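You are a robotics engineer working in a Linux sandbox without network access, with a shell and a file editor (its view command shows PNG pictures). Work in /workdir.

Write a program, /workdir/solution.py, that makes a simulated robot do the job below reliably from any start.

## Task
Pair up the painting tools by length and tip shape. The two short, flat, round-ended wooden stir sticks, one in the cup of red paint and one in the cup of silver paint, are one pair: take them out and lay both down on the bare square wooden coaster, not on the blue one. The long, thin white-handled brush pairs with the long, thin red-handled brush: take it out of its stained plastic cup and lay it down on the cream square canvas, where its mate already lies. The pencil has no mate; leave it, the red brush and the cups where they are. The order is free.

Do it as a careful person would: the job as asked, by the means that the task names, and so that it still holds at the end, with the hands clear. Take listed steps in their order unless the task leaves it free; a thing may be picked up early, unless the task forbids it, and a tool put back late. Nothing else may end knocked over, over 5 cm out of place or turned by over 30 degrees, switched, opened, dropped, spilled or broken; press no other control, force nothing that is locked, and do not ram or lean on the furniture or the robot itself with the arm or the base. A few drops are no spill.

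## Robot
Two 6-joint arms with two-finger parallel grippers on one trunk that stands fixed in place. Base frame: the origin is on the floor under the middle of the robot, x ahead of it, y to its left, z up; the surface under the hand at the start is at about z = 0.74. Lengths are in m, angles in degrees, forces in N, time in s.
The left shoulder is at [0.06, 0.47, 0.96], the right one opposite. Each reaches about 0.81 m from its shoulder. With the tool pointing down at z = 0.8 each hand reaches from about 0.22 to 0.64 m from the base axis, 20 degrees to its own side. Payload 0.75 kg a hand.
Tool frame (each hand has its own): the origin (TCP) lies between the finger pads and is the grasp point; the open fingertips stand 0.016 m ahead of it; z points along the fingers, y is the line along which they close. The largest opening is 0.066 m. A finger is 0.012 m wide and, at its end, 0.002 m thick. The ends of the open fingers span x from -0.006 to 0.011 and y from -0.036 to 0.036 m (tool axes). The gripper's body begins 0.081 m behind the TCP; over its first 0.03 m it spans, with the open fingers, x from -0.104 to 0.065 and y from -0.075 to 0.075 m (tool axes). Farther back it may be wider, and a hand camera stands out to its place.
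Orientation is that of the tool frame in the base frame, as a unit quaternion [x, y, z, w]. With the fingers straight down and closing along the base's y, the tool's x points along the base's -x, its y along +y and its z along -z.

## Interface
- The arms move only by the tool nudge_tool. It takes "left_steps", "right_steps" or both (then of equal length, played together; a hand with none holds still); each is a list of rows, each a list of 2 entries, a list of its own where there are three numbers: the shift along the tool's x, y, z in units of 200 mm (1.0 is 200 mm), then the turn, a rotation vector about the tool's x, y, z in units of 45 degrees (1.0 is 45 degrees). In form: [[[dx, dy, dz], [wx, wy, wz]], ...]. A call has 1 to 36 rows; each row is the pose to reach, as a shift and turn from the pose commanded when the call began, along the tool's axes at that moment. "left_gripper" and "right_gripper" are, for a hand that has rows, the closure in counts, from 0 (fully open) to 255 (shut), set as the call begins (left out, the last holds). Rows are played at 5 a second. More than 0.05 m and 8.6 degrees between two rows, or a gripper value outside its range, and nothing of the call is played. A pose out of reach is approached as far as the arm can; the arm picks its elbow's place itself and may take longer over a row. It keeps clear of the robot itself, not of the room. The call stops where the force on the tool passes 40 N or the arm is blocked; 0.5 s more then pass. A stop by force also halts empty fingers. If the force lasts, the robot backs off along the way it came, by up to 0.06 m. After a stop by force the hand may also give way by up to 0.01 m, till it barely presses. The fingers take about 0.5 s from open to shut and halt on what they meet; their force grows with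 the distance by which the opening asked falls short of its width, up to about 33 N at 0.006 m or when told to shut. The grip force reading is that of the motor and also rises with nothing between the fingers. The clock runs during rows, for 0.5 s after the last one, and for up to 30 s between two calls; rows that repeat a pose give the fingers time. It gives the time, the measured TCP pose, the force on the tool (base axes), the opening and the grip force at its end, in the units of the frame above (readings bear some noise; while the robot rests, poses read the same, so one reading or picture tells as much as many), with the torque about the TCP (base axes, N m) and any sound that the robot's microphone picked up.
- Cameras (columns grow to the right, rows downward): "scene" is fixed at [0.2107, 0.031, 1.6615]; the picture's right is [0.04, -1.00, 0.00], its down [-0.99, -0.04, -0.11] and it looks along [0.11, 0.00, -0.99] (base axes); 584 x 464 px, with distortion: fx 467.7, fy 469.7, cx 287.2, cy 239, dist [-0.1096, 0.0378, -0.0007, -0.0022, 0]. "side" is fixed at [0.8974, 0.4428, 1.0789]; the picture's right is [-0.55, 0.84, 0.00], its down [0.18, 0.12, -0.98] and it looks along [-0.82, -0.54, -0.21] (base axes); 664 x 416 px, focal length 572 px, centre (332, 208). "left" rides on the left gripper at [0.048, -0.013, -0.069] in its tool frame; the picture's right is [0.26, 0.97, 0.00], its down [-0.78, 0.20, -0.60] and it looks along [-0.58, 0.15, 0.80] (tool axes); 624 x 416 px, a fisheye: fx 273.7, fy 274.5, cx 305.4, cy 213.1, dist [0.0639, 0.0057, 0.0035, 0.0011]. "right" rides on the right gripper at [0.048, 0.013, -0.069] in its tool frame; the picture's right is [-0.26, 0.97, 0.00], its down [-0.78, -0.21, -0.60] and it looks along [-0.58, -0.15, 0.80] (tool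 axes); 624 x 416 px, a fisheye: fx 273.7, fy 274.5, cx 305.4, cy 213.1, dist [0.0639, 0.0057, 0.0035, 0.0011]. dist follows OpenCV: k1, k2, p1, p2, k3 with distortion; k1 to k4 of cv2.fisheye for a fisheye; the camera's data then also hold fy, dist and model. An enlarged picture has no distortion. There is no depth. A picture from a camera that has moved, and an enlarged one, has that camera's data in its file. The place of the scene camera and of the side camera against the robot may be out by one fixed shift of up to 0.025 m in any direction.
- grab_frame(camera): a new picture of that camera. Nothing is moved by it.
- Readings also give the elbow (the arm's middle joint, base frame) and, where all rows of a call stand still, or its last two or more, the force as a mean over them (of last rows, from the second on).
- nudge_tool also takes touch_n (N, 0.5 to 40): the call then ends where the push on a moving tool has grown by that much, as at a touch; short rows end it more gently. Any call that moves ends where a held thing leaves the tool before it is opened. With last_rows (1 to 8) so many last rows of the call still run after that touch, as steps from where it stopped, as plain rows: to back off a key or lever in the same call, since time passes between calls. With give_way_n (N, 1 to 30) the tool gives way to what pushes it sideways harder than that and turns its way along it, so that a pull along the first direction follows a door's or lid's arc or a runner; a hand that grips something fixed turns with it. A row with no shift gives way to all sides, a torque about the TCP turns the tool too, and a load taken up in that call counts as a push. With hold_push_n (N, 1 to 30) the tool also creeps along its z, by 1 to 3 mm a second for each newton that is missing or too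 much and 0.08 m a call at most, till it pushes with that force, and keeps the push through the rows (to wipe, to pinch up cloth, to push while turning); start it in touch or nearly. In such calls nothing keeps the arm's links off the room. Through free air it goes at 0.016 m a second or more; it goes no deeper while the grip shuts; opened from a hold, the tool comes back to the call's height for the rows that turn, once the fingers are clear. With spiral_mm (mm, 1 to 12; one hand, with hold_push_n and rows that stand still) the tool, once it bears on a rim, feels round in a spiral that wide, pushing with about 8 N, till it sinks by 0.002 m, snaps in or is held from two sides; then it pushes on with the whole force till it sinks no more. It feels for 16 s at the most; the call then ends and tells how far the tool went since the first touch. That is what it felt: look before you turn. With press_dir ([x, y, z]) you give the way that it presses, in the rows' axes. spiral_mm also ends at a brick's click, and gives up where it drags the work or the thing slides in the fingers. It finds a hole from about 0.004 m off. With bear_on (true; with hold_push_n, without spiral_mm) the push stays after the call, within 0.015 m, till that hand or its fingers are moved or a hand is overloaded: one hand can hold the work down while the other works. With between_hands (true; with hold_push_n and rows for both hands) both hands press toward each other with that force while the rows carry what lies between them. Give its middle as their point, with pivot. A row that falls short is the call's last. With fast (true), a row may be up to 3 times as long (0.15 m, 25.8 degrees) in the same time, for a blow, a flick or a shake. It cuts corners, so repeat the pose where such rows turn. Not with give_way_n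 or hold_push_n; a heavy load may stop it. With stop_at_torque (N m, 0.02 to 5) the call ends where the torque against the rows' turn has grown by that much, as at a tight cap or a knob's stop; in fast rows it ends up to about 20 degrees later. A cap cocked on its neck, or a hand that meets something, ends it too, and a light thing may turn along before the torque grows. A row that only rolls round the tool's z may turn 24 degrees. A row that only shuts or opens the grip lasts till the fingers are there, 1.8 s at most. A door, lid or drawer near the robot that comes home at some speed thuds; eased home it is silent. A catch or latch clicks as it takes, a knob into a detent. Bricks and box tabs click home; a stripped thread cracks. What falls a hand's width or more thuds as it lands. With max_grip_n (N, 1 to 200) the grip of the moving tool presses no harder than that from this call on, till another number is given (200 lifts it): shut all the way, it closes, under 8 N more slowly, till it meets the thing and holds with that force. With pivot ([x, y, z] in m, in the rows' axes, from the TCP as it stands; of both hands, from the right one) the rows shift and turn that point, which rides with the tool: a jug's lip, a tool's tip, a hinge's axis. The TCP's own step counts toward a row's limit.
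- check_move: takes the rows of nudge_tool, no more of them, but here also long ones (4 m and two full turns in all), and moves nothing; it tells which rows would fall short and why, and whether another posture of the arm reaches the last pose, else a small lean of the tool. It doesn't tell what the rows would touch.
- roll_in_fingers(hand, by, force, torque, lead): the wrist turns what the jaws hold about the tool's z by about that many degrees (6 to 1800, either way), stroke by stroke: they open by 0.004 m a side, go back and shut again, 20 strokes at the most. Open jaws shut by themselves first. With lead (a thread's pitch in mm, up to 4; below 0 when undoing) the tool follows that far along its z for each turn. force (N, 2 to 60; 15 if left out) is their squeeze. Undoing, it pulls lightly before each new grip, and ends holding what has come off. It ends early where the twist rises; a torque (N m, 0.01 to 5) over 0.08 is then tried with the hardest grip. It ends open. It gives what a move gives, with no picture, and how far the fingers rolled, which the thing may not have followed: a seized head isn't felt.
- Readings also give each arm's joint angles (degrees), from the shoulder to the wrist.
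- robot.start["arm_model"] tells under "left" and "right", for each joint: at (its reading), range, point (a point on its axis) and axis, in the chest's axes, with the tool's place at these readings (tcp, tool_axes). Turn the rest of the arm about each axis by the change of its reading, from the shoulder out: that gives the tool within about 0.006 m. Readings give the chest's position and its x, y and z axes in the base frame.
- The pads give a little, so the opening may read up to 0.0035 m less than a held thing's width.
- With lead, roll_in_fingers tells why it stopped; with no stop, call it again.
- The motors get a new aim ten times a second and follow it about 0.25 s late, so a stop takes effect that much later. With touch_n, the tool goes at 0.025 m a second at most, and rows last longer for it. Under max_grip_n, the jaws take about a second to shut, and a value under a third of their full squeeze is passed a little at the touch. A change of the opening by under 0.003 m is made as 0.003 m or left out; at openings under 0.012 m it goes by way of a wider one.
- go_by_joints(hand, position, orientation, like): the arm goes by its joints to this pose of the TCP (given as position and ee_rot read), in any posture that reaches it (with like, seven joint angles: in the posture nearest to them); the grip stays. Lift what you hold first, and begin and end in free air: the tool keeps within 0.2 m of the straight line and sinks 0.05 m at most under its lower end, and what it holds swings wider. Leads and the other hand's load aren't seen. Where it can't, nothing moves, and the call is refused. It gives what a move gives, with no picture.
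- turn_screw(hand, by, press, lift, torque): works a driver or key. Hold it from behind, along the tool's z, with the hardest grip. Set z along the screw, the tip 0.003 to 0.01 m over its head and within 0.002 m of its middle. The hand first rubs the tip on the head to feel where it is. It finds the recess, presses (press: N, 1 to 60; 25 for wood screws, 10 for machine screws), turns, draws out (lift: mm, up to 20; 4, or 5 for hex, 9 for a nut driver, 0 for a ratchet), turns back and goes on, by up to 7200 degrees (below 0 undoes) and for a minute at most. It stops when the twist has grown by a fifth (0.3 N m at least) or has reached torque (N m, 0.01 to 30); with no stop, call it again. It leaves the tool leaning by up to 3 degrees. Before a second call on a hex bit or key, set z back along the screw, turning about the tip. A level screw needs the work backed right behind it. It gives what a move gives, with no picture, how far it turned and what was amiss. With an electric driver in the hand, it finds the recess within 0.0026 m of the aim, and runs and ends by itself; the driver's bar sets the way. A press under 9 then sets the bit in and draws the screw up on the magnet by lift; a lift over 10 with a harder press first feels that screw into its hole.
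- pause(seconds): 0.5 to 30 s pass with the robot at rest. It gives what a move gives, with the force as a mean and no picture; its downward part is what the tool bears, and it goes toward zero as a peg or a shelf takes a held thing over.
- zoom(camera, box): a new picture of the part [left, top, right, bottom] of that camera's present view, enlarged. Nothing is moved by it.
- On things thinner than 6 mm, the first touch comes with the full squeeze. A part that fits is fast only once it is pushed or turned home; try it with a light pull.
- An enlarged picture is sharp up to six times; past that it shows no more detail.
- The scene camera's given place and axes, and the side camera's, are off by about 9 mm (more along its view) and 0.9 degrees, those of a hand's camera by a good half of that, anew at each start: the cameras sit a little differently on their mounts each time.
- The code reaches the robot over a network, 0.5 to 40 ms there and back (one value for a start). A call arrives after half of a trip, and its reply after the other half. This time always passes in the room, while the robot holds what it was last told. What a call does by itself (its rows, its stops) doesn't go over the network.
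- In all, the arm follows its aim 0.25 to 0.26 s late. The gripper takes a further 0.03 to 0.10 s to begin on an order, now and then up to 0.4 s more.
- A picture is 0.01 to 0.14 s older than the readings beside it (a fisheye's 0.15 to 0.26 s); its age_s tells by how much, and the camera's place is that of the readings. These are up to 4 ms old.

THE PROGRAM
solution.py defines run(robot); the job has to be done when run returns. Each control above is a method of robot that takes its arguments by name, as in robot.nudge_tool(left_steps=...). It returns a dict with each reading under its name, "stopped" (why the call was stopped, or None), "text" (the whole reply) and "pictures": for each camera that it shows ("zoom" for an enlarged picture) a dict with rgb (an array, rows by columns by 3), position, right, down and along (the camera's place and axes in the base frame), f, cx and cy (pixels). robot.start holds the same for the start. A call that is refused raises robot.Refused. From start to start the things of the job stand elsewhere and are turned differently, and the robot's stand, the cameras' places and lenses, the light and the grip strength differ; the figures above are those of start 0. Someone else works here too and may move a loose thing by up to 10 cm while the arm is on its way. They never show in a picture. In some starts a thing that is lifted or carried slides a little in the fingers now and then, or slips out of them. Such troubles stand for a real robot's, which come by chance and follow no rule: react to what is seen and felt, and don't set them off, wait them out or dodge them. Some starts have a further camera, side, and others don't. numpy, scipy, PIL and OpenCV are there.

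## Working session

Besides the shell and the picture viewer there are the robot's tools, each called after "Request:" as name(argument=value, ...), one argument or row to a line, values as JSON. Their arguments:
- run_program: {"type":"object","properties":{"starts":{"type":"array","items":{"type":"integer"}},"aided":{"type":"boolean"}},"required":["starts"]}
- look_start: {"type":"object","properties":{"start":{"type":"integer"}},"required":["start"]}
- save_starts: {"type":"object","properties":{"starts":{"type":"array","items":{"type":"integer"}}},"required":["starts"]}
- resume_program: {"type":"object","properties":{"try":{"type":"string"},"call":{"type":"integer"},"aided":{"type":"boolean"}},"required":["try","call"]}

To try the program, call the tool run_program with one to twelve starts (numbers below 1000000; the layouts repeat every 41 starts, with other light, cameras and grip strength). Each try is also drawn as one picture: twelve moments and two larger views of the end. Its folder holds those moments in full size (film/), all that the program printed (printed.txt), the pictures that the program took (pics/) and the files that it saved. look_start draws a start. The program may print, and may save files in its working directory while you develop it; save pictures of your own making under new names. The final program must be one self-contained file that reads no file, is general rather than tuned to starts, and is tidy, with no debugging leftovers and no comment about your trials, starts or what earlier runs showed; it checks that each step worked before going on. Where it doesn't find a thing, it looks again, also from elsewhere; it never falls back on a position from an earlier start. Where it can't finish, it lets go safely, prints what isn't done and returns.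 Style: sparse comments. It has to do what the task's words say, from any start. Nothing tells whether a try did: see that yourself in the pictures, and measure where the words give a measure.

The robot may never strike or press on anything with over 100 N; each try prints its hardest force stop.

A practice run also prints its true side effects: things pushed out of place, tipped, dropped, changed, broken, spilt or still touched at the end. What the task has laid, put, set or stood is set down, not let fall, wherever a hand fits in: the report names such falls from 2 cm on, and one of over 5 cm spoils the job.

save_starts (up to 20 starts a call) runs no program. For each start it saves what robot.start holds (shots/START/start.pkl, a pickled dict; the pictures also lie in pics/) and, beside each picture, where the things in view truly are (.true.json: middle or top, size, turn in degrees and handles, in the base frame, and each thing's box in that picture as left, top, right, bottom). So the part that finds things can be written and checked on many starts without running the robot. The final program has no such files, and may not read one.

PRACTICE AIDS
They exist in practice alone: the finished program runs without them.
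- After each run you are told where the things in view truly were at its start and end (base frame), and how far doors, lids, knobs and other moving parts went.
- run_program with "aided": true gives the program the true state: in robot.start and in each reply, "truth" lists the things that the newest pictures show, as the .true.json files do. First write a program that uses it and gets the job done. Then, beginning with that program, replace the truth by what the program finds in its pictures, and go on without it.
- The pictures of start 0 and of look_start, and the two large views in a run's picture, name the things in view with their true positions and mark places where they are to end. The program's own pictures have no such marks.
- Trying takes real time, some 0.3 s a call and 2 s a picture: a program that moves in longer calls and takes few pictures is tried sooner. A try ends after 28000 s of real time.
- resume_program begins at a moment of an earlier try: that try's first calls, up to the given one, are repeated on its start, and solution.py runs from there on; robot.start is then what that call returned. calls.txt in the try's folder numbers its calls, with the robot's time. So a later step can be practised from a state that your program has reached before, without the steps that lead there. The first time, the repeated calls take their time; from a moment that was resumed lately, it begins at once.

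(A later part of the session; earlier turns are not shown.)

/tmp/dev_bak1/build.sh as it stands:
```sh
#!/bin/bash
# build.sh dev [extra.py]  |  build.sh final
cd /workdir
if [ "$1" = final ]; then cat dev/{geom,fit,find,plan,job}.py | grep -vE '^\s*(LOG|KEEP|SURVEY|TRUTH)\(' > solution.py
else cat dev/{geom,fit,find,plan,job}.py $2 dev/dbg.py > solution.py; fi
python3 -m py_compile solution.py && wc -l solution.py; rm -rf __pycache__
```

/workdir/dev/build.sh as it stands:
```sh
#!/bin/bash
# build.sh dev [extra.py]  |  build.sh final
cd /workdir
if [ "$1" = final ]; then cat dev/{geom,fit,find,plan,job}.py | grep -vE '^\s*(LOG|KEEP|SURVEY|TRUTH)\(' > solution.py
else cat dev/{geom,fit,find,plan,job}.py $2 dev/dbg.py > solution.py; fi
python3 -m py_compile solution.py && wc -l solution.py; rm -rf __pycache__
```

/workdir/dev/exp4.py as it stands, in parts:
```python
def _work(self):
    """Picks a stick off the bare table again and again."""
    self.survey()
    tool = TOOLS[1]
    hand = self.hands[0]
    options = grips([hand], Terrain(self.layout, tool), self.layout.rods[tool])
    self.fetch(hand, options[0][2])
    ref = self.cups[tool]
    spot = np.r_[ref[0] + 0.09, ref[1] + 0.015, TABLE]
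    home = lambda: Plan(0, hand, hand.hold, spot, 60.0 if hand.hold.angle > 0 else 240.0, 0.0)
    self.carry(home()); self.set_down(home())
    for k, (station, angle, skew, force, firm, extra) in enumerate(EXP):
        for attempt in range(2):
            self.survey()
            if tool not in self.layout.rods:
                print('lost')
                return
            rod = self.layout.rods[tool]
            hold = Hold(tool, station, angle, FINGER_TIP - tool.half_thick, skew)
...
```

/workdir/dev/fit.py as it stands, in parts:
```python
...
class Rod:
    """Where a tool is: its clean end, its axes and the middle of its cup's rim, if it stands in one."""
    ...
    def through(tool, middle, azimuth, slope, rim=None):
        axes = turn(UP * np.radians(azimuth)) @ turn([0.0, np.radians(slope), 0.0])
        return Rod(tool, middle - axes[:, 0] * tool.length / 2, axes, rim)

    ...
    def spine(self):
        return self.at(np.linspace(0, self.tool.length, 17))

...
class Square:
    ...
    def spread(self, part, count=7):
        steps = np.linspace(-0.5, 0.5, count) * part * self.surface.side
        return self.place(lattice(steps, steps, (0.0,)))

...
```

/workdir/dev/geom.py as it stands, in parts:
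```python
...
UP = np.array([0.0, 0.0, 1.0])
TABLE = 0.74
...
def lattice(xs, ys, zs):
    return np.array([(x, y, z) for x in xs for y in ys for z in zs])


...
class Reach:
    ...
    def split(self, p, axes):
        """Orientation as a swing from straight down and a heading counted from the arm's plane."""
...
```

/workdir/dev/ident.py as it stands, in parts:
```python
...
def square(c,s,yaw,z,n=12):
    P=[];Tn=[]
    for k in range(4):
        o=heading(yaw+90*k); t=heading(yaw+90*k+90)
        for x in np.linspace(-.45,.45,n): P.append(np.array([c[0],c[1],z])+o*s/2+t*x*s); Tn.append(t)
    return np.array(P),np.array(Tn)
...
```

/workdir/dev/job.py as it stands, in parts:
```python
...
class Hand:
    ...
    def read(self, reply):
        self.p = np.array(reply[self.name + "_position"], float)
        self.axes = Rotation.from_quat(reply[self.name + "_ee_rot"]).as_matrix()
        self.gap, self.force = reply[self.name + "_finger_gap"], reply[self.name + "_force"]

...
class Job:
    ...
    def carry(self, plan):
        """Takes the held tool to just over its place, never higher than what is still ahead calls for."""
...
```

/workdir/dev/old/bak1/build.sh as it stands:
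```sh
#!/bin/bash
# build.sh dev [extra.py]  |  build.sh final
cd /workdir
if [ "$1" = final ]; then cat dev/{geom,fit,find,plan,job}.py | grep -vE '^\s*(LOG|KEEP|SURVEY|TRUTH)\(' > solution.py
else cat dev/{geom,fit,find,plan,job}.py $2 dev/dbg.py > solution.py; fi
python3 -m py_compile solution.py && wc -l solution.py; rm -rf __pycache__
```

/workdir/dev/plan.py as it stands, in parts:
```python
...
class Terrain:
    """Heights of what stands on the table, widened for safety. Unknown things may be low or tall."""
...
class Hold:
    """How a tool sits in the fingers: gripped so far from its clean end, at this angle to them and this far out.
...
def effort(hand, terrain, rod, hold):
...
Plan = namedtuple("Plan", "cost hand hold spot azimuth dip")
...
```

Request:
run_program(
  starts=[4,13,54,45],
  aided=true,
)

```text
start 4: the program ran to its end; ended at 168 s after 128 calls; force stops 0; side effects: none; picture: runs/017_start4/film.png
truly, at the start (base frame, m): red stir stick middle [0.296, -0.011, 0.791], turned -45.0 degrees; square coaster middle [0.58, -0.033, 0.743], turned -128.0 degrees; silver stir stick middle [0.333, -0.177, 0.791], turned 11.0 degrees; art brush middle [0.504, 0.108, 0.814], turned 110.0 degrees; stretched canvas middle [0.31, 0.2, 0.758], turned -90.0 degrees; craft brush middle [0.348, 0.2, 0.78], turned -90.0 degrees; silver paint cup middle [0.33, -0.16, 0.768], turned -90.0 degrees; red paint cup middle [0.31, 0.0, 0.768], turned -30.0 degrees; stained cup middle [0.48, 0.1, 0.771], turned -90.0 degrees; gold paint flip lid middle [0.532, 0.296, 0.836], turned to -0.0 degrees (shut 0.0, open 150.0); pencil middle [0.3, -0.25, 0.744], turned -90.0 degrees; gold paint cap middle [0.532, 0.296, 0.824], turned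 -1.0 degrees; gold paint bottle middle [0.532, 0.296, 0.784], turned -1.0 degrees; sponge middle [0.495, -0.275, 0.756]; pearl paint flip lid middle [0.557, 0.352, 0.836], turned to -0.0 degrees (shut 0.0, open 150.0); pearl paint cap middle [0.557, 0.352, 0.824], turned -5.0 degrees
truly, at the end (base frame, m): red stir stick middle [0.296, -0.011, 0.791], turned -45.0 degrees; square coaster middle [0.58, -0.033, 0.743], turned -128.0 degrees; silver stir stick middle [0.409, -0.148, 0.741], turned -28.0 degrees; art brush middle [0.504, 0.108, 0.814], turned 110.0 degrees; stretched canvas middle [0.31, 0.2, 0.758], turned -90.0 degrees; black paint flip lid middle [0.455, -0.785, 0.836], turned to -0.0 degrees (shut 0.0, open 150.0); black paint cap middle [0.455, -0.785, 0.824], turned -115.0 degrees; white paint flip lid middle [0.501, -0.75, 0.836], turned to -0.0 degrees (shut 0.0, open 150.0); kitchen scale tare button middle [0.458, -0.49, 0.759], slid to -0.0 (shut 0.0, open 0.002); white paint cap middle [0.501, -0.75, 0.824], turned -101.0 degrees; blue paint flip lid middle [0.547, -0.715, 0.836], turned to -0.0 degrees (shut 0.0, open 150.0); blue paint cap middle [0.547, -0.715, 0.824], turned -87.0 degrees; black paint bottle middle [0.455, -0.785, 0.784], turned -115.0 degrees; round blank middle [0.505, -0.605, 0.743], turned -90.0 degrees; white paint bottle middle [0.501, -0.75, 0.784], turned -101.0 degrees; blue paint bottle middle [0.547, -0.715, 0.784], turned -87.0 degrees
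truly, parts that move: gold paint flip lid turns from 0 (shut) to 150 (open) degrees: -0 at the start, -0 to -0 on the way, -0 at the end; pearl paint flip lid turns from 0 (shut) to 150 (open) degrees: -0 at the start, -0 to -0 on the way, -0 at the end; black paint flip lid turns from 0 (shut) to 150 (open) degrees: -0 at the start, -0 to -0 on the way, -0 at the end; white paint flip lid turns from 0 (shut) to 150 (open) degrees: -0 at the start, -0 to -0 on the way, -0 at the end; kitchen scale tare button slides from 0 (shut) to 2 (open) mm: -0 at the start, -0 to -0 on the way, -0 at the end; blue paint flip lid turns from 0 (shut) to 150 (open) degrees: -0 at the start, -0 to -0 on the way, -0 at the end
0 unreachable
1 unreachable
2 unreachable
3 unreachable
4 unreachable
5 unreachable
(0.025, 66, 0, 15, 1.3, 6) OK 0.0086 depth 20 tilt 90 90
7 unreachable
8 unreachable
9 unreachable

start 13: the program ran to its end; ended at 133 s after 104 calls; force stops 0; side effects: none; picture: runs/017_start13/film.png
truly, at the start (base frame, m): red stir stick middle [0.296, -0.011, 0.791], turned -45.0 degrees; square coaster middle [0.579, -0.06, 0.743], turned -34.0 degrees; silver stir stick middle [0.333, -0.177, 0.791], turned 11.0 degrees; art brush middle [0.504, 0.108, 0.814], turned 110.0 degrees; stretched canvas middle [0.31, 0.2, 0.758], turned -90.0 degrees; craft brush middle [0.348, 0.2, 0.78], turned -90.0 degrees; gold paint flip lid middle [0.532, 0.296, 0.836], turned to -0.0 degrees (shut 0.0, open 150.0); gold paint cap middle [0.532, 0.296, 0.824], turned -1.0 degrees; stained cup middle [0.48, 0.1, 0.771], turned -90.0 degrees; silver paint cup middle [0.33, -0.16, 0.768], turned -90.0 degrees; gold paint bottle middle [0.532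, 0.296, 0.784], turned -1.0 degrees; pearl paint flip lid middle [0.557, 0.352, 0.836], turned to -0.0 degrees (shut 0.0, open 150.0); red paint cup middle [0.31, 0.0, 0.768], turned -30.0 degrees; pearl paint cap middle [0.557, 0.352, 0.824], turned -5.0 degrees; pencil middle [0.3, -0.25, 0.744], turned -90.0 degrees; pearl paint bottle middle [0.557, 0.352, 0.784], turned -5.0 degrees
truly, at the end (base frame, m): red stir stick middle [0.296, -0.011, 0.791], turned -45.0 degrees; square coaster middle [0.579, -0.06, 0.743], turned -34.0 degrees; silver stir stick middle [0.415, -0.147, 0.741], turned -33.0 degrees; art brush middle [0.504, 0.108, 0.814], turned 110.0 degrees; stretched canvas middle [0.31, 0.2, 0.758], turned -90.0 degrees; black paint flip lid middle [0.455, -0.785, 0.836], turned to -0.0 degrees (shut 0.0, open 150.0); kitchen scale tare button middle [0.458, -0.49, 0.759], slid to -0.0 (shut 0.0, open 0.002); black paint cap middle [0.455, -0.785, 0.824], turned -115.0 degrees; white paint flip lid middle [0.501, -0.75, 0.836], turned to -0.0 degrees (shut 0.0, open 150.0); white paint cap middle [0.501, -0.75, 0.824], turned -101.0 degrees; blue paint flip lid middle [0.547, -0.715, 0.836], turned to -0.0 degrees (shut 0.0, open 150.0); blue paint cap middle [0.547, -0.715, 0.824], turned -87.0 degrees; round blank middle [0.505, -0.605, 0.743], turned -90.0 degrees; black paint bottle middle [0.455, -0.785, 0.784], turned -115.0 degrees; white paint bottle middle [0.501, -0.75, 0.784], turned -101.0 degrees; blue paint bottle middle [0.547, -0.715, 0.784], turned -87.0 degrees
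truly, parts that move: gold paint flip lid turns from 0 (shut) to 150 (open) degrees: -0 at the start, -0 to -0 on the way, -0 at the end; pearl paint flip lid turns from 0 (shut) to 150 (open) degrees: -0 at the start, -0 to -0 on the way, -0 at the end; black paint flip lid turns from 0 (shut) to 150 (open) degrees: -0 at the start, -0 to -0 on the way, -0 at the end; kitchen scale tare button slides from 0 (shut) to 2 (open) mm: -0 at the start, -0 to -0 on the way, -0 at the end; white paint flip lid turns from 0 (shut) to 150 (open) degrees: -0 at the start, -0 to -0 on the way, -0 at the end; blue paint flip lid turns from 0 (shut) to 150 (open) degrees: -0 at the start, -0 to -0 on the way, -0 at the end
0 unreachable
1 unreachable
2 unreachable
3 unreachable
4 unreachable
5 unreachable
6 unreachable
7 unreachable
8 unreachable
9 unreachable

start 54: the program ran to its end; ended at 135 s after 102 calls; force stops 0; side effects: none; picture: runs/017_start54/film.png
truly, at the start (base frame, m): red stir stick middle [0.296, -0.011, 0.791], turned -45.0 degrees; square coaster middle [0.579, -0.06, 0.743], turned -34.0 degrees; silver stir stick middle [0.333, -0.177, 0.791], turned 11.0 degrees; art brush middle [0.504, 0.108, 0.814], turned 110.0 degrees; stretched canvas middle [0.31, 0.2, 0.758], turned -90.0 degrees; craft brush middle [0.348, 0.2, 0.78], turned -90.0 degrees; silver paint cup middle [0.33, -0.16, 0.768], turned -90.0 degrees; red paint cup middle [0.31, 0.0, 0.768], turned -30.0 degrees; stained cup middle [0.48, 0.1, 0.771], turned -90.0 degrees; pencil middle [0.3, -0.25, 0.744], turned -90.0 degrees; gold paint flip lid middle [0.532, 0.296, 0.836], turned to -0.0 degrees (shut 0.0, open 150.0); gold paint cap middle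 [0.532, 0.296, 0.824], turned -1.0 degrees; sponge middle [0.495, -0.275, 0.756]; gold paint bottle middle [0.532, 0.296, 0.784], turned -1.0 degrees; pearl paint flip lid middle [0.557, 0.352, 0.836], turned to -0.0 degrees (shut 0.0, open 150.0); pearl paint cap middle [0.557, 0.352, 0.824], turned -5.0 degrees
truly, at the end (base frame, m): red stir stick middle [0.296, -0.011, 0.791], turned -45.0 degrees; square coaster middle [0.579, -0.06, 0.743], turned -34.0 degrees; silver stir stick middle [0.413, -0.147, 0.741], turned -32.0 degrees; art brush middle [0.504, 0.108, 0.814], turned 110.0 degrees; stretched canvas middle [0.31, 0.2, 0.758], turned -90.0 degrees; kitchen scale tare button middle [0.458, -0.49, 0.759], slid to -0.0 (shut 0.0, open 0.002); white paint flip lid middle [0.501, -0.75, 0.836], turned to -0.0 degrees (shut 0.0, open 150.0); white paint cap middle [0.501, -0.75, 0.824], turned -101.0 degrees; blue paint flip lid middle [0.547, -0.715, 0.836], turned to -0.0 degrees (shut 0.0, open 150.0); blue paint cap middle [0.547, -0.715, 0.824], turned -87.0 degrees; round blank middle [0.505, -0.605, 0.743], turned -90.0 degrees; black paint bottle middle [0.455, -0.785, 0.784], turned -115.0 degrees; white paint bottle middle [0.501, -0.75, 0.784], turned -101.0 degrees; blue paint bottle middle [0.547, -0.715, 0.784], turned -87.0 degrees; kitchen scale middle [0.523, -0.445, 0.749], turned -90.0 degrees; red paint tube middle [0.624, 0.61, 0.83], turned 173.0 degrees
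truly, parts that move: gold paint flip lid turns from 0 (shut) to 150 (open) degrees: -0 at the start, -0 to -0 on the way, -0 at the end; pearl paint flip lid turns from 0 (shut) to 150 (open) degrees: -0 at the start, -0 to -0 on the way, -0 at the end; black paint flip lid turns from 0 (shut) to 150 (open) degrees: -0 at the start, -0 to -0 on the way, -0 at the end; kitchen scale tare button slides from 0 (shut) to 2 (open) mm: -0 at the start, -0 to -0 on the way, -0 at the end; white paint flip lid turns from 0 (shut) to 150 (open) degrees: -0 at the start, -0 to -0 on the way, -0 at the end; blue paint flip lid turns from 0 (shut) to 150 (open) degrees: -0 at the start, -0 to -0 on the way, -0 at the end
0 unreachable
1 unreachable
2 unreachable
3 unreachable
4 unreachable
5 unreachable
6 unreachable
7 unreachable
8 unreachable
9 unreachable

start 45: the program ran to its end; ended at 177 s after 134 calls; force stops 0; side effects: none; picture: runs/017_start45/film.png
truly, at the start (base frame, m): red stir stick middle [0.296, -0.011, 0.791], turned -45.0 degrees; square coaster middle [0.58, -0.033, 0.743], turned -128.0 degrees; silver stir stick middle [0.333, -0.177, 0.791], turned 11.0 degrees; art brush middle [0.504, 0.108, 0.814], turned 110.0 degrees; stretched canvas middle [0.31, 0.2, 0.758], turned -90.0 degrees; silver paint cup middle [0.33, -0.16, 0.768], turned -90.0 degrees; red paint cup middle [0.31, 0.0, 0.768], turned -30.0 degrees; craft brush middle [0.348, 0.2, 0.78], turned -90.0 degrees; pencil middle [0.3, -0.25, 0.744], turned -90.0 degrees; gold paint flip lid middle [0.532, 0.296, 0.836], turned to -0.0 degrees (shut 0.0, open 150.0); stained cup middle [0.48, 0.1, 0.771], turned -90.0 degrees; sponge middle [0.495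, -0.275, 0.756]; gold paint cap middle [0.532, 0.296, 0.824], turned -1.0 degrees; pearl paint flip lid middle [0.557, 0.352, 0.836], turned to -0.0 degrees (shut 0.0, open 150.0); gold paint bottle middle [0.532, 0.296, 0.784], turned -1.0 degrees; pearl paint cap middle [0.557, 0.352, 0.824], turned -5.0 degrees
truly, at the end (base frame, m): red stir stick middle [0.296, -0.011, 0.791], turned -45.0 degrees; square coaster middle [0.58, -0.033, 0.743], turned -128.0 degrees; silver stir stick middle [0.408, -0.149, 0.741], turned -27.0 degrees; art brush middle [0.504, 0.108, 0.814], turned 110.0 degrees; stretched canvas middle [0.31, 0.2, 0.758], turned -90.0 degrees; black paint flip lid middle [0.455, -0.785, 0.836], turned to -0.0 degrees (shut 0.0, open 150.0); black paint cap middle [0.455, -0.785, 0.824], turned -115.0 degrees; white paint flip lid middle [0.501, -0.75, 0.836], turned to -0.0 degrees (shut 0.0, open 150.0); kitchen scale tare button middle [0.458, -0.49, 0.759], slid to -0.0 (shut 0.0, open 0.002); white paint cap middle [0.501, -0.75, 0.824], turned -101.0 degrees; blue paint flip lid middle [0.547, -0.715, 0.836], turned to -0.0 degrees (shut 0.0, open 150.0); blue paint cap middle [0.547, -0.715, 0.824], turned -87.0 degrees; black paint bottle middle [0.455, -0.785, 0.784], turned -115.0 degrees; round blank middle [0.505, -0.605, 0.743], turned -90.0 degrees; white paint bottle middle [0.501, -0.75, 0.784], turned -101.0 degrees; blue paint bottle middle [0.547, -0.715, 0.784], turned -87.0 degrees
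truly, parts that move: gold paint flip lid turns from 0 (shut) to 150 (open) degrees: -0 at the start, -0 to -0 on the way, -0 at the end; pearl paint flip lid turns from 0 (shut) to 150 (open) degrees: -0 at the start, -0 to -0 on the way, -0 at the end; black paint flip lid turns from 0 (shut) to 150 (open) degrees: -0 at the start, -0 to -0 on the way, -0 at the end; white paint flip lid turns from 0 (shut) to 150 (open) degrees: -0 at the start, -0 to -0 on the way, -0 at the end; kitchen scale tare button slides from 0 (shut) to 2 (open) mm: -0 at the start, -0 to -0 on the way, -0 at the end; blue paint flip lid turns from 0 (shut) to 150 (open) degrees: -0 at the start, -0 to -0 on the way, -0 at the end
0 unreachable
1 unreachable
2 unreachable
3 unreachable
4 unreachable
5 unreachable
(0.025, 66, 0, 15, 1.3, 6) OK 0.0085 depth 19 tilt 90 91
7 unreachable
8 unreachable
9 unreachable
```

```bash
cd /workdir; python3 - <<'E'
s=open('/workdir/dev/exp4.py').read()
a=s.index("    ref = self.cups[tool]"); b=s.index("    self.carry(home())")
s=s[:a]+'''    T = Terrain(self.layout, tool); best = (np.inf,)
    taken = cKDTree(np.vstack([self.layout.busy] + [square.spread(1.0, 30) for square in self.layout.squares.values()])[:, :2])
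    for sp in lattice(np.arange(0.3, 0.5, 0.02), np.arange(-0.5, 0.0, 0.02), (TABLE,)):
        for az in range(-60, 120, 15):
            r = Rod.through(tool, sp + UP * 0.001, az, 0.0)
            if taken.query(r.spine()[:, :2])[0].min() < 0.02: continue
            c = sum(effort(hand, T, r, Hold(tool, st, an, 0.015)) for st, an in ((0.014, 66), (0.057, 66), (0.025, 50), (0.025, 90)))
            if c < best[0]: best = (c, sp, az)
    print(best)
    home = lambda: Plan(0, hand, hand.hold, best[1], best[2], 0.0)
'''+s[b:]
open('/workdir/dev/exp4.py','w').write(s)
E
bash dev/build.sh dev dev/exp4.py
```

```text
1642 solution.py
```

Request:
run_program(
  starts=[4],
  aided=true,
)

```text
start 4: the program ran to its end; ended at 506 s after 372 calls; force stops 0; side effects: none; picture: runs/018_start4/film.png
truly, at the start (base frame, m): red stir stick middle [0.296, -0.011, 0.791], turned -45.0 degrees; square coaster middle [0.58, -0.033, 0.743], turned -128.0 degrees; silver stir stick middle [0.333, -0.177, 0.791], turned 11.0 degrees; art brush middle [0.504, 0.108, 0.814], turned 110.0 degrees; stretched canvas middle [0.31, 0.2, 0.758], turned -90.0 degrees; craft brush middle [0.348, 0.2, 0.78], turned -90.0 degrees; silver paint cup middle [0.33, -0.16, 0.768], turned -90.0 degrees; red paint cup middle [0.31, 0.0, 0.768], turned -30.0 degrees; stained cup middle [0.48, 0.1, 0.771], turned -90.0 degrees; gold paint flip lid middle [0.532, 0.296, 0.836], turned to -0.0 degrees (shut 0.0, open 150.0); pencil middle [0.3, -0.25, 0.744], turned -90.0 degrees; gold paint cap middle [0.532, 0.296, 0.824], turned -1.0 degrees; gold paint bottle middle [0.532, 0.296, 0.784], turned -1.0 degrees; sponge middle [0.495, -0.275, 0.756]; pearl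 paint flip lid middle [0.557, 0.352, 0.836], turned to -0.0 degrees (shut 0.0, open 150.0); pearl paint cap middle [0.557, 0.352, 0.824], turned -5.0 degrees
truly, at the end (base frame, m): red stir stick middle [0.296, -0.011, 0.791], turned -45.0 degrees; square coaster middle [0.58, -0.033, 0.743], turned -128.0 degrees; silver stir stick middle [0.364, -0.355, 0.741], turned -147.0 degrees; art brush middle [0.504, 0.108, 0.814], turned 110.0 degrees; stretched canvas middle [0.31, 0.2, 0.758], turned -90.0 degrees; pencil middle [0.3, -0.25, 0.744], turned -90.0 degrees; silver paint cup middle [0.33, -0.162, 0.768], turned -92.0 degrees; sponge middle [0.495, -0.275, 0.756]; kitchen scale tare button middle [0.458, -0.49, 0.759], slid to -0.0 (shut 0.0, open 0.002); kitchen scale middle [0.523, -0.445, 0.749], turned -90.0 degrees; sanding block middle [0.595, -0.275, 0.755], turned -86.0 degrees; red paint cup middle [0.31, 0.0, 0.768], turned -30.0 degrees; round blank middle [0.505, -0.605, 0.743], turned -90.0 degrees; wet plaque middle [0.715, -0.265, 0.743], turned -82.0 degrees; red paint tube middle [0.624, 0.61, 0.83], turned 173.0 degrees; pearl paint flip lid middle [0.557, 0.352, 0.836], turned to -0.0 degrees (shut 0.0, open 150.0)
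truly, parts that move: gold paint flip lid turns from 0 (shut) to 150 (open) degrees: -0 at the start, -0 to -0 on the way, -0 at the end; pearl paint flip lid turns from 0 (shut) to 150 (open) degrees: -0 at the start, -0 to -0 on the way, -0 at the end; black paint flip lid turns from 0 (shut) to 150 (open) degrees: -0 at the start, -0 to -0 on the way, -0 at the end; white paint flip lid turns from 0 (shut) to 150 (open) degrees: -0 at the start, -0 to -0 on the way, -0 at the end; kitchen scale tare button slides from 0 (shut) to 2 (open) mm: -0 at the start, -0 to -0 on the way, -0 at the end; blue paint flip lid turns from 0 (shut) to 150 (open) degrees: -0 at the start, -0 to -0 on the way, -0 at the end
(np.float64(1.9352966174268225), array([ 0.36, -0.36,  0.74]), -60)
(0.057, 66, 0, 15, 1.3, 0) OK 0.009 depth 19 tilt 90 90
(0.04, 66, 0, 15, 1.3, 0) FAIL fetch it is not where it was seen None
(0.04, 66, 0, 15, 1.3, 0) OK 0.0086 depth 20 tilt 90 90
(0.025, 66, 0, 15, 1.3, 0) OK 0.0086 depth 17 tilt 90 90
(0.014, 66, 0, 15, 1.3, 0) OK 0.0086 depth 18 tilt 90 90
(0.025, 50, 0, 15, 1.3, 0) OK 0.0086 depth 24 tilt 90 90
(0.025, 90, 0, 15, 1.3, 0) OK 0.009 depth 17 tilt 90 90
(0.025, 66, 0, 15, 1.3, 6) FAIL fetch the fingers missed it None
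(0.025, 66, 0, 15, 1.3, -6) OK 0.0086 depth 24 tilt 90 90
(0.025, 66, 0, 7, 1.3, 0) FAIL fetch the fingers missed it None
(0.025, 66, 25, 15, 1.3, 0) OK 0.0086 depth 16 tilt 90 90
```

```bash
cd /workdir; python3 - <<'E'
import re
L=open('runs/018_start4/log.txt').read().split('\n')
idx=[i for i,l in enumerate(L) if l.startswith('TRUTH open')]
for n in (5,7,8,9):
    i=idx[n]; print('---',n)
    for l in L[i-22:i+5]:
        if not l.startswith(('  pic','    ends')): print(re.sub(' +',' ',l)[:140])
E
grep -A2 "pic.*zoom.*right" runs/018_start4/log.txt | grep -E "rod|ends" | paste - - | sed -E 's/ +/ /g' | cut -c1-140 | sed -n 4,9p
```

```text
--- 5
 candidate red stir stick True [ 0.293 -0.008 0.791] 39 54 0.8871
SEEN wooden coaster [ 0.578 -0.03 0.746] 53 False err [-1.699 2.99 3. ] -128.0 0
SEEN canvas [0.304 0.202 0.776] 1 False err [-5.951 1.846 18. ] -90.0 0
SEEN white brush [0.499 0.113 0.814] -158 True False err [-4.883 5.403 0. ] 110.0 30
SEEN silver stir stick [ 0.361 -0.359 0.741] -56 False False err [ 1.46 -3.965 0. ] -146.0 90
SEEN red stir stick [ 0.293 -0.008 0.791] 39 True False err [-2.845 3.352 0. ] -45.0 36
 move right 20 [ 0.31 -0.276 0.826] [2.914 3.505 7.896] 1.1141 0.0655 [0.9, 2.1, 5.6] None 271.1
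 rod silver stir stick [-2.227 -4.635 4.231] [ 1.394 -0.467 -3.331 3.452] 0.9322 like 0.825
 move right 5 [ 0.324 -0.303 0.789] [3.132 5.646 6.022] 1.1328 0.0655 [0.2, 1.9, 5.3] None 273.5
 rod silver stir stick [ 2.842 -5.723 -3.422] [-1.972 -1.301 0.443 2.08 ] 0.8957 like 0.7599
 move right 3 [ 0.334 -0.32 0.769] [3.989 6.607 6.276] 1.4052 0.0655 [2.7, 4.2, 5.2] None 275.2
 rod silver stir stick [1.274 0.478 1.187] [-0.201 -0.18 0.249 1.165] 0.8924 like 0.403
 move right 3 [ 0.333 -0.322 0.768] [3.589 5.107 5.276] 1.1411 0.0296 [-1.5, -1.1, 3.9] None 278.4
 move right 5 [ 0.341 -0.332 0.761] [3.425 6.008 5.784] 1.2737 0.0296 [2.0, 4.6, 4.6] None 280.0
 move right 2 [ 0.341 -0.332 0.76 ] [3.125 5.808 8.784] 1.5033 0.0293 [-2.3, 1.7, 13.4] None 280.9
TRUTH open [0.36, -0.355, 0.741] -146.0 90 [0.74, 0.742] exp [ 0.363 -0.368 0.75 ] -149 92 across 3
 move right 7 [ 0.344 -0.331 0.76 ] [5.825 7.308 8.784] 1.8855 0.0086 [2.1, 2.9, 10.3] None 284.1
TRUTH closed [0.36, -0.355, 0.741] -146.0 90 [0.74, 0.742] exp [ 0.366 -0.366 0.75 ] -148 92 across 2
gripped 0.0086 0.0301 49.9798 0.0235
--- 7
SEEN wooden coaster [ 0.578 -0.03 0.746] 53 False err [-1.696 2.987 3. ] -128.0 0
SEEN canvas [0.304 0.202 0.776] 1 False err [-5.95 1.85 18. ] -90.0 0
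SEEN white brush [0.499 0.113 0.814] -158 True False err [-4.883 5.403 0. ] 110.0 30
SEEN silver stir stick [ 0.359 -0.359 0.741] -57 False False err [ 0.781 -3.301 0. ] -147.0 90
SEEN red stir stick [ 0.293 -0.008 0.791] 39 True False err [-2.841 3.354 0. ] -45.0 36
 move right 17 [ 0.311 -0.302 0.839] [0.157 1.694 6.746] 1.2034 0.0655 [1.7, 1.7, 6.6] None 362.3
 rod silver stir stick [-1.383 -7.297 0.07 ] [ 1.052 -0.341 -3.006 2.504] 0.9259 like 0.8333
 move right 5 [ 0.328 -0.319 0.795] [2.656 4.422 6.888] 1.2285 0.0655 [1.1, 3.0, 5.8] None 364.4
 rod silver stir stick [-0.03 3.487 3.778] [-0.65 -0.507 -0.38 3.409] 0.924 like 0.688
 move right 3 [ 0.331 -0.324 0.778] [2.275 3.951 6.305] 1.2557 0.0655 [-1.8, 0.0, 5.1] None 366.0
 rod silver stir stick [ 0.362 -0.451 -0.921] [-0.145 -0.205 0.071 2.211] 0.9104 like 0.5696
 move right 3 [ 0.331 -0.325 0.777] [2.475 3.151 5.205] 1.0096 0.0277 [-2.6, -3.0, 2.6] None 369.1
 move right 5 [ 0.336 -0.332 0.765] [1.195 2.017 5.941] 0.7693 0.0277 [-5.6, -3.3, 6.7] None 370.6
 move right 2 [ 0.336 -0.333 0.76 ] [1.095 1.617 5.241] 0.8327 0.0277 [-5.2, -2.7, 5.8] None 371.6
 move right 2 [ 0.337 -0.332 0.76 ] [1.895 2.017 9.341] 1.0134 0.0285 [-9.0, -4.8, 19.0] None 372.5
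TRUTH open [0.358, -0.356, 0.741] -147.0 90 [0.74, 0.742] exp [ 0.357 -0.365 0.747] -151 90 across 4
 move right 7 [ 0.339 -0.332 0.76 ] [3.395 2.317 9.141] 1.0314 0.0 [-6.5, -5.2, 14.8] None 375.8
TRUTH closed [0.36, -0.356, 0.741] -146.0 90 [0.74, 0.742] exp [ 0.359 -0.364 0.747] -150 90 across 4
 move right 3 [ 0.339 -0.331 0.76 ] [4.095 3.217 8.641] 0.9898 0.0172 [-5.5, -3.4, 12.4] None 377.1
--- 8
 candidate red stir stick True [ 0.293 -0.008 0.791] 39 54 0.8711
SEEN wooden coaster [ 0.578 -0.03 0.746] 53 False err [-1.694 2.986 3. ] -128.0 0
SEEN canvas [0.304 0.202 0.776] 1 False err [-5.956 1.846 18. ] -90.0 0
SEEN white brush [0.499 0.113 0.814] -158 True False err [-4.89 5.404 0. ] 110.0 30
SEEN silver stir stick [ 0.361 -0.36 0.741] -55 False False err [ 1.584 -3.718 0. ] -145.0 90
SEEN red stir stick [ 0.293 -0.008 0.791] 39 True False err [-2.983 2.985 0. ] -45.0 36
 move right 17 [ 0.33 -0.292 0.84 ] [3.354 2.35 7.946] 1.1944 0.0659 [2.4, 2.0, 6.7] None 395.9
 rod silver stir stick [-2.244 -7.933 -4.087] [-1.201 -1.854 -2.982 2.394] 0.9366 like 0.8281
 move right 5 [ 0.332 -0.314 0.786] [2.507 4.004 6.735] 1.1652 0.0659 [2.2, 3.9, 6.3] None 397.9
 rod silver stir stick [ 1.165 -0.089 2.877] [-0.435 -0.289 0.119 0.379] 0.9206 like 0.7859
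 move right 3 [ 0.337 -0.324 0.77 ] [3.046 4.419 5.652] 1.3093 0.0659 [1.7, 3.8, 5.8] None 399.4
 rod silver stir stick [ 1.868 -1.761 0.098] [ 0.555 0.197 -0.128 2.516] 0.9423 like 0.7171
 move right 3 [ 0.337 -0.326 0.77 ] [3.046 3.319 5.152] 1.2043 0.0281 [1.7, 1.7, 5.7] None 402.5
 move right 5 [ 0.342 -0.332 0.76 ] [3.204 7.181 6.522] 1.2804 0.0281 [-2.1, 1.2, 10.0] None 404.2
 move right 2 [ 0.342 -0.332 0.76 ] [ 3.404 7.281 10.422] 1.3861 0.0277 [-6.2, -0.7, 17.7] None 405.1
TRUTH open [0.359, -0.356, 0.741] -145.0 90 [0.74, 0.742] exp [ 0.362 -0.365 0.749] -147 93 across 3
 move right 7 [ 0.346 -0.33 0.759] [7.304 9.181 9.422] 2.4061 0.0086 [-2.2, 0.2, 13.4] None 408.0
TRUTH closed [0.362, -0.354, 0.741] -145.0 90 [0.74, 0.742] exp [ 0.366 -0.363 0.747] -147 93 across 2
gripped 0.0086 0.0263 65.3327 0.0237
--- 9
 candidate red stir stick True [ 0.293 -0.008 0.791] 39 54 0.8869
SEEN wooden coaster [ 0.578 -0.03 0.746] 53 False err [-1.699 2.99 3. ] -128.0 0
SEEN canvas [0.304 0.202 0.776] 1 False err [-5.951 1.854 18. ] -90.0 0
SEEN white brush [0.499 0.113 0.814] -158 True False err [-4.889 5.402 0. ] 110.0 30
SEEN silver stir stick [ 0.358 -0.35 0.741] -57 False False err [ 1.074 -3.003 0. ] -147.0 90
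SEEN red stir stick [ 0.293 -0.008 0.791] 39 True False err [-2.84 3.356 0. ] -45.0 36
 move right 17 [ 0.322 -0.287 0.84 ] [3.257 1.917 7.645] 1.1405 0.0659 [1.5, 3.6, 6.8] None 438.7
 rod silver stir stick [-2. -6.028 -1.689] [-1.148 -1.777 -3.145 2.533] 0.9466 like 0.8271
 move right 5 [ 0.328 -0.304 0.79 ] [3.51 4.74 7.23] 1.0267 0.0659 [1.7, 3.7, 6.5] None 440.7
 rod silver stir stick [ 0.951 -0.761 1.492] [-0.075 -0.122 0.05 1.451] 0.9202 like 0.6911
 move right 3 [ 0.333 -0.315 0.773] [3.484 5.025 6.918] 1.1978 0.0659 [2.0, 4.2, 5.4] None 442.2
 rod silver stir stick [ 0.449 -0.501 0.123] [ 0.164 0.003 -0.023 1.636] 0.9235 like 0.5194
 move right 3 [ 0.332 -0.316 0.771] [3.084 3.925 5.318] 1.0859 0.0273 [-0.4, 0.3, 5.0] None 445.7
 move right 4 [ 0.338 -0.322 0.761] [3.053 5.453 6.17 ] 1.1173 0.0273 [1.1, 2.6, 5.7] None 447.1
 move right 2 [ 0.338 -0.323 0.759] [3.253 5.153 8.07 ] 1.1173 0.0273 [-0.1, 1.4, 11.4] None 448.0
TRUTH open [0.357, -0.347, 0.741] -147.0 90 [0.74, 0.742] exp [ 0.358 -0.356 0.747] -150 92 across 3
 move right 7 [ 0.337 -0.323 0.759] [2.153 4.553 7.67 ] 1.0068 0.0191 [-6.9, -2.8, 12.5] None 455.5
TRUTH closed [0.357, -0.347, 0.741] -147.0 90 [0.74, 0.742] exp [ 0.357 -0.357 0.747] -150 92 across 3
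 move right 3 [ 0.337 -0.323 0.759] [2.153 4.553 7.67 ] 1.0068 0.0191 [-6.9, -2.3, 12.8] None 456.7
 ends [0.97 0.78]	 rod silver stir stick [-1.384 2.379 0.868] [-0.934 -0.444 0.092 -1.283] 0.9214 like 0.735
 ends [0.91 0.85]	 rod silver stir stick [-0.332 -7.745 -2.704] [ 0.079 -1.259 -2.911 3.23 ] 0.9693 like 0.8024
 ends [0.98 0.96]	 rod silver stir stick [-24.623 -13.34 9.655] [-0.504 -0.496 -0.853 3.475] 0.4853 like 0.25
 ends [0.48 0. ]	 rod silver stir stick [-2.721 -4.807 -1.191] [-0.637 -1.802 -3.267 3.692] 0.976 like 0.8333
 ends [0.91 0.98]	 rod silver stir stick [ 2.37 -3.128 1.229] [ 0.116 -0.03 -0.111 1.589] 0.9336 like 0.789
 ends [0.54 0.96]	 rod silver stir stick [0.092 1.736 0.609] [-0.378 -0.365 0.022 3.358] 0.9442 like 0.8333
```

```bash
cd /workdir; grep -B3 -A3 "24.623" runs/018_start4/log.txt | cut -c1-150; python3 - <<'E'
import pickle
L=pickle.load(open('runs/018_start4/log.pkl','rb'))
last=None
for i,k in enumerate(L[:45]):
    t=k['truth'].get('silver stir stick'); c=(t['centre'],t['yaw'])
    if c!=last: print(i,k['cam'],k['tag'],k['read']['time_s'],k['read']['right_position'],c)
    last=c
E
```

```text
    ends [0.98 0.96]
  move right 5 [ 0.334 -0.328  0.79 ] [2.697 4.72  5.886] 0.9542 0.0659 [0.1, 1.9, 5.9] None 110.4
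  pic 28 call 79 zoom {'camera': 'right', 'box': [209, 53, 384, 227]}
  rod silver stir stick [-24.623 -13.34    9.655] [-0.504 -0.496 -0.853  3.475] 0.4853  like 0.25
    ends [0.48 0.  ]
  move right 3 [ 0.334 -0.329  0.79 ] [2.597 4.42  5.686] 0.9542 0.0659 [-0.5, 1.5, 4.5] None 111.9
  move right 4 [ 0.328 -0.333  0.81 ] [-2.603 -0.08  -4.714] 0.8517 0.0659 [1.7, -0.6, -10.0] None 113.2
0 scene survey 7.3 [0.2669, -0.5815, 1.0469] ([0.333, -0.177, 0.791], 11.0)
10 scene survey 49.8 [0.2676, -0.5814, 1.046] ([0.354, -0.348, 0.741], -148.0)
20 scene survey 95.9 [0.2671, -0.5793, 1.0478] ([0.356, -0.356, 0.741], -147.0)
28 right sight silver stir stick 110.4 [0.3337, -0.3283, 0.7902] ([0.348, -0.422, 0.741], -150.0)
29 scene survey 118.5 [0.2679, -0.58, 1.0486] ([0.345, -0.45, 0.741], -151.0)
39 scene survey 164.5 [0.2683, -0.5776, 1.0472] ([0.357, -0.353, 0.741], -148.0)
```

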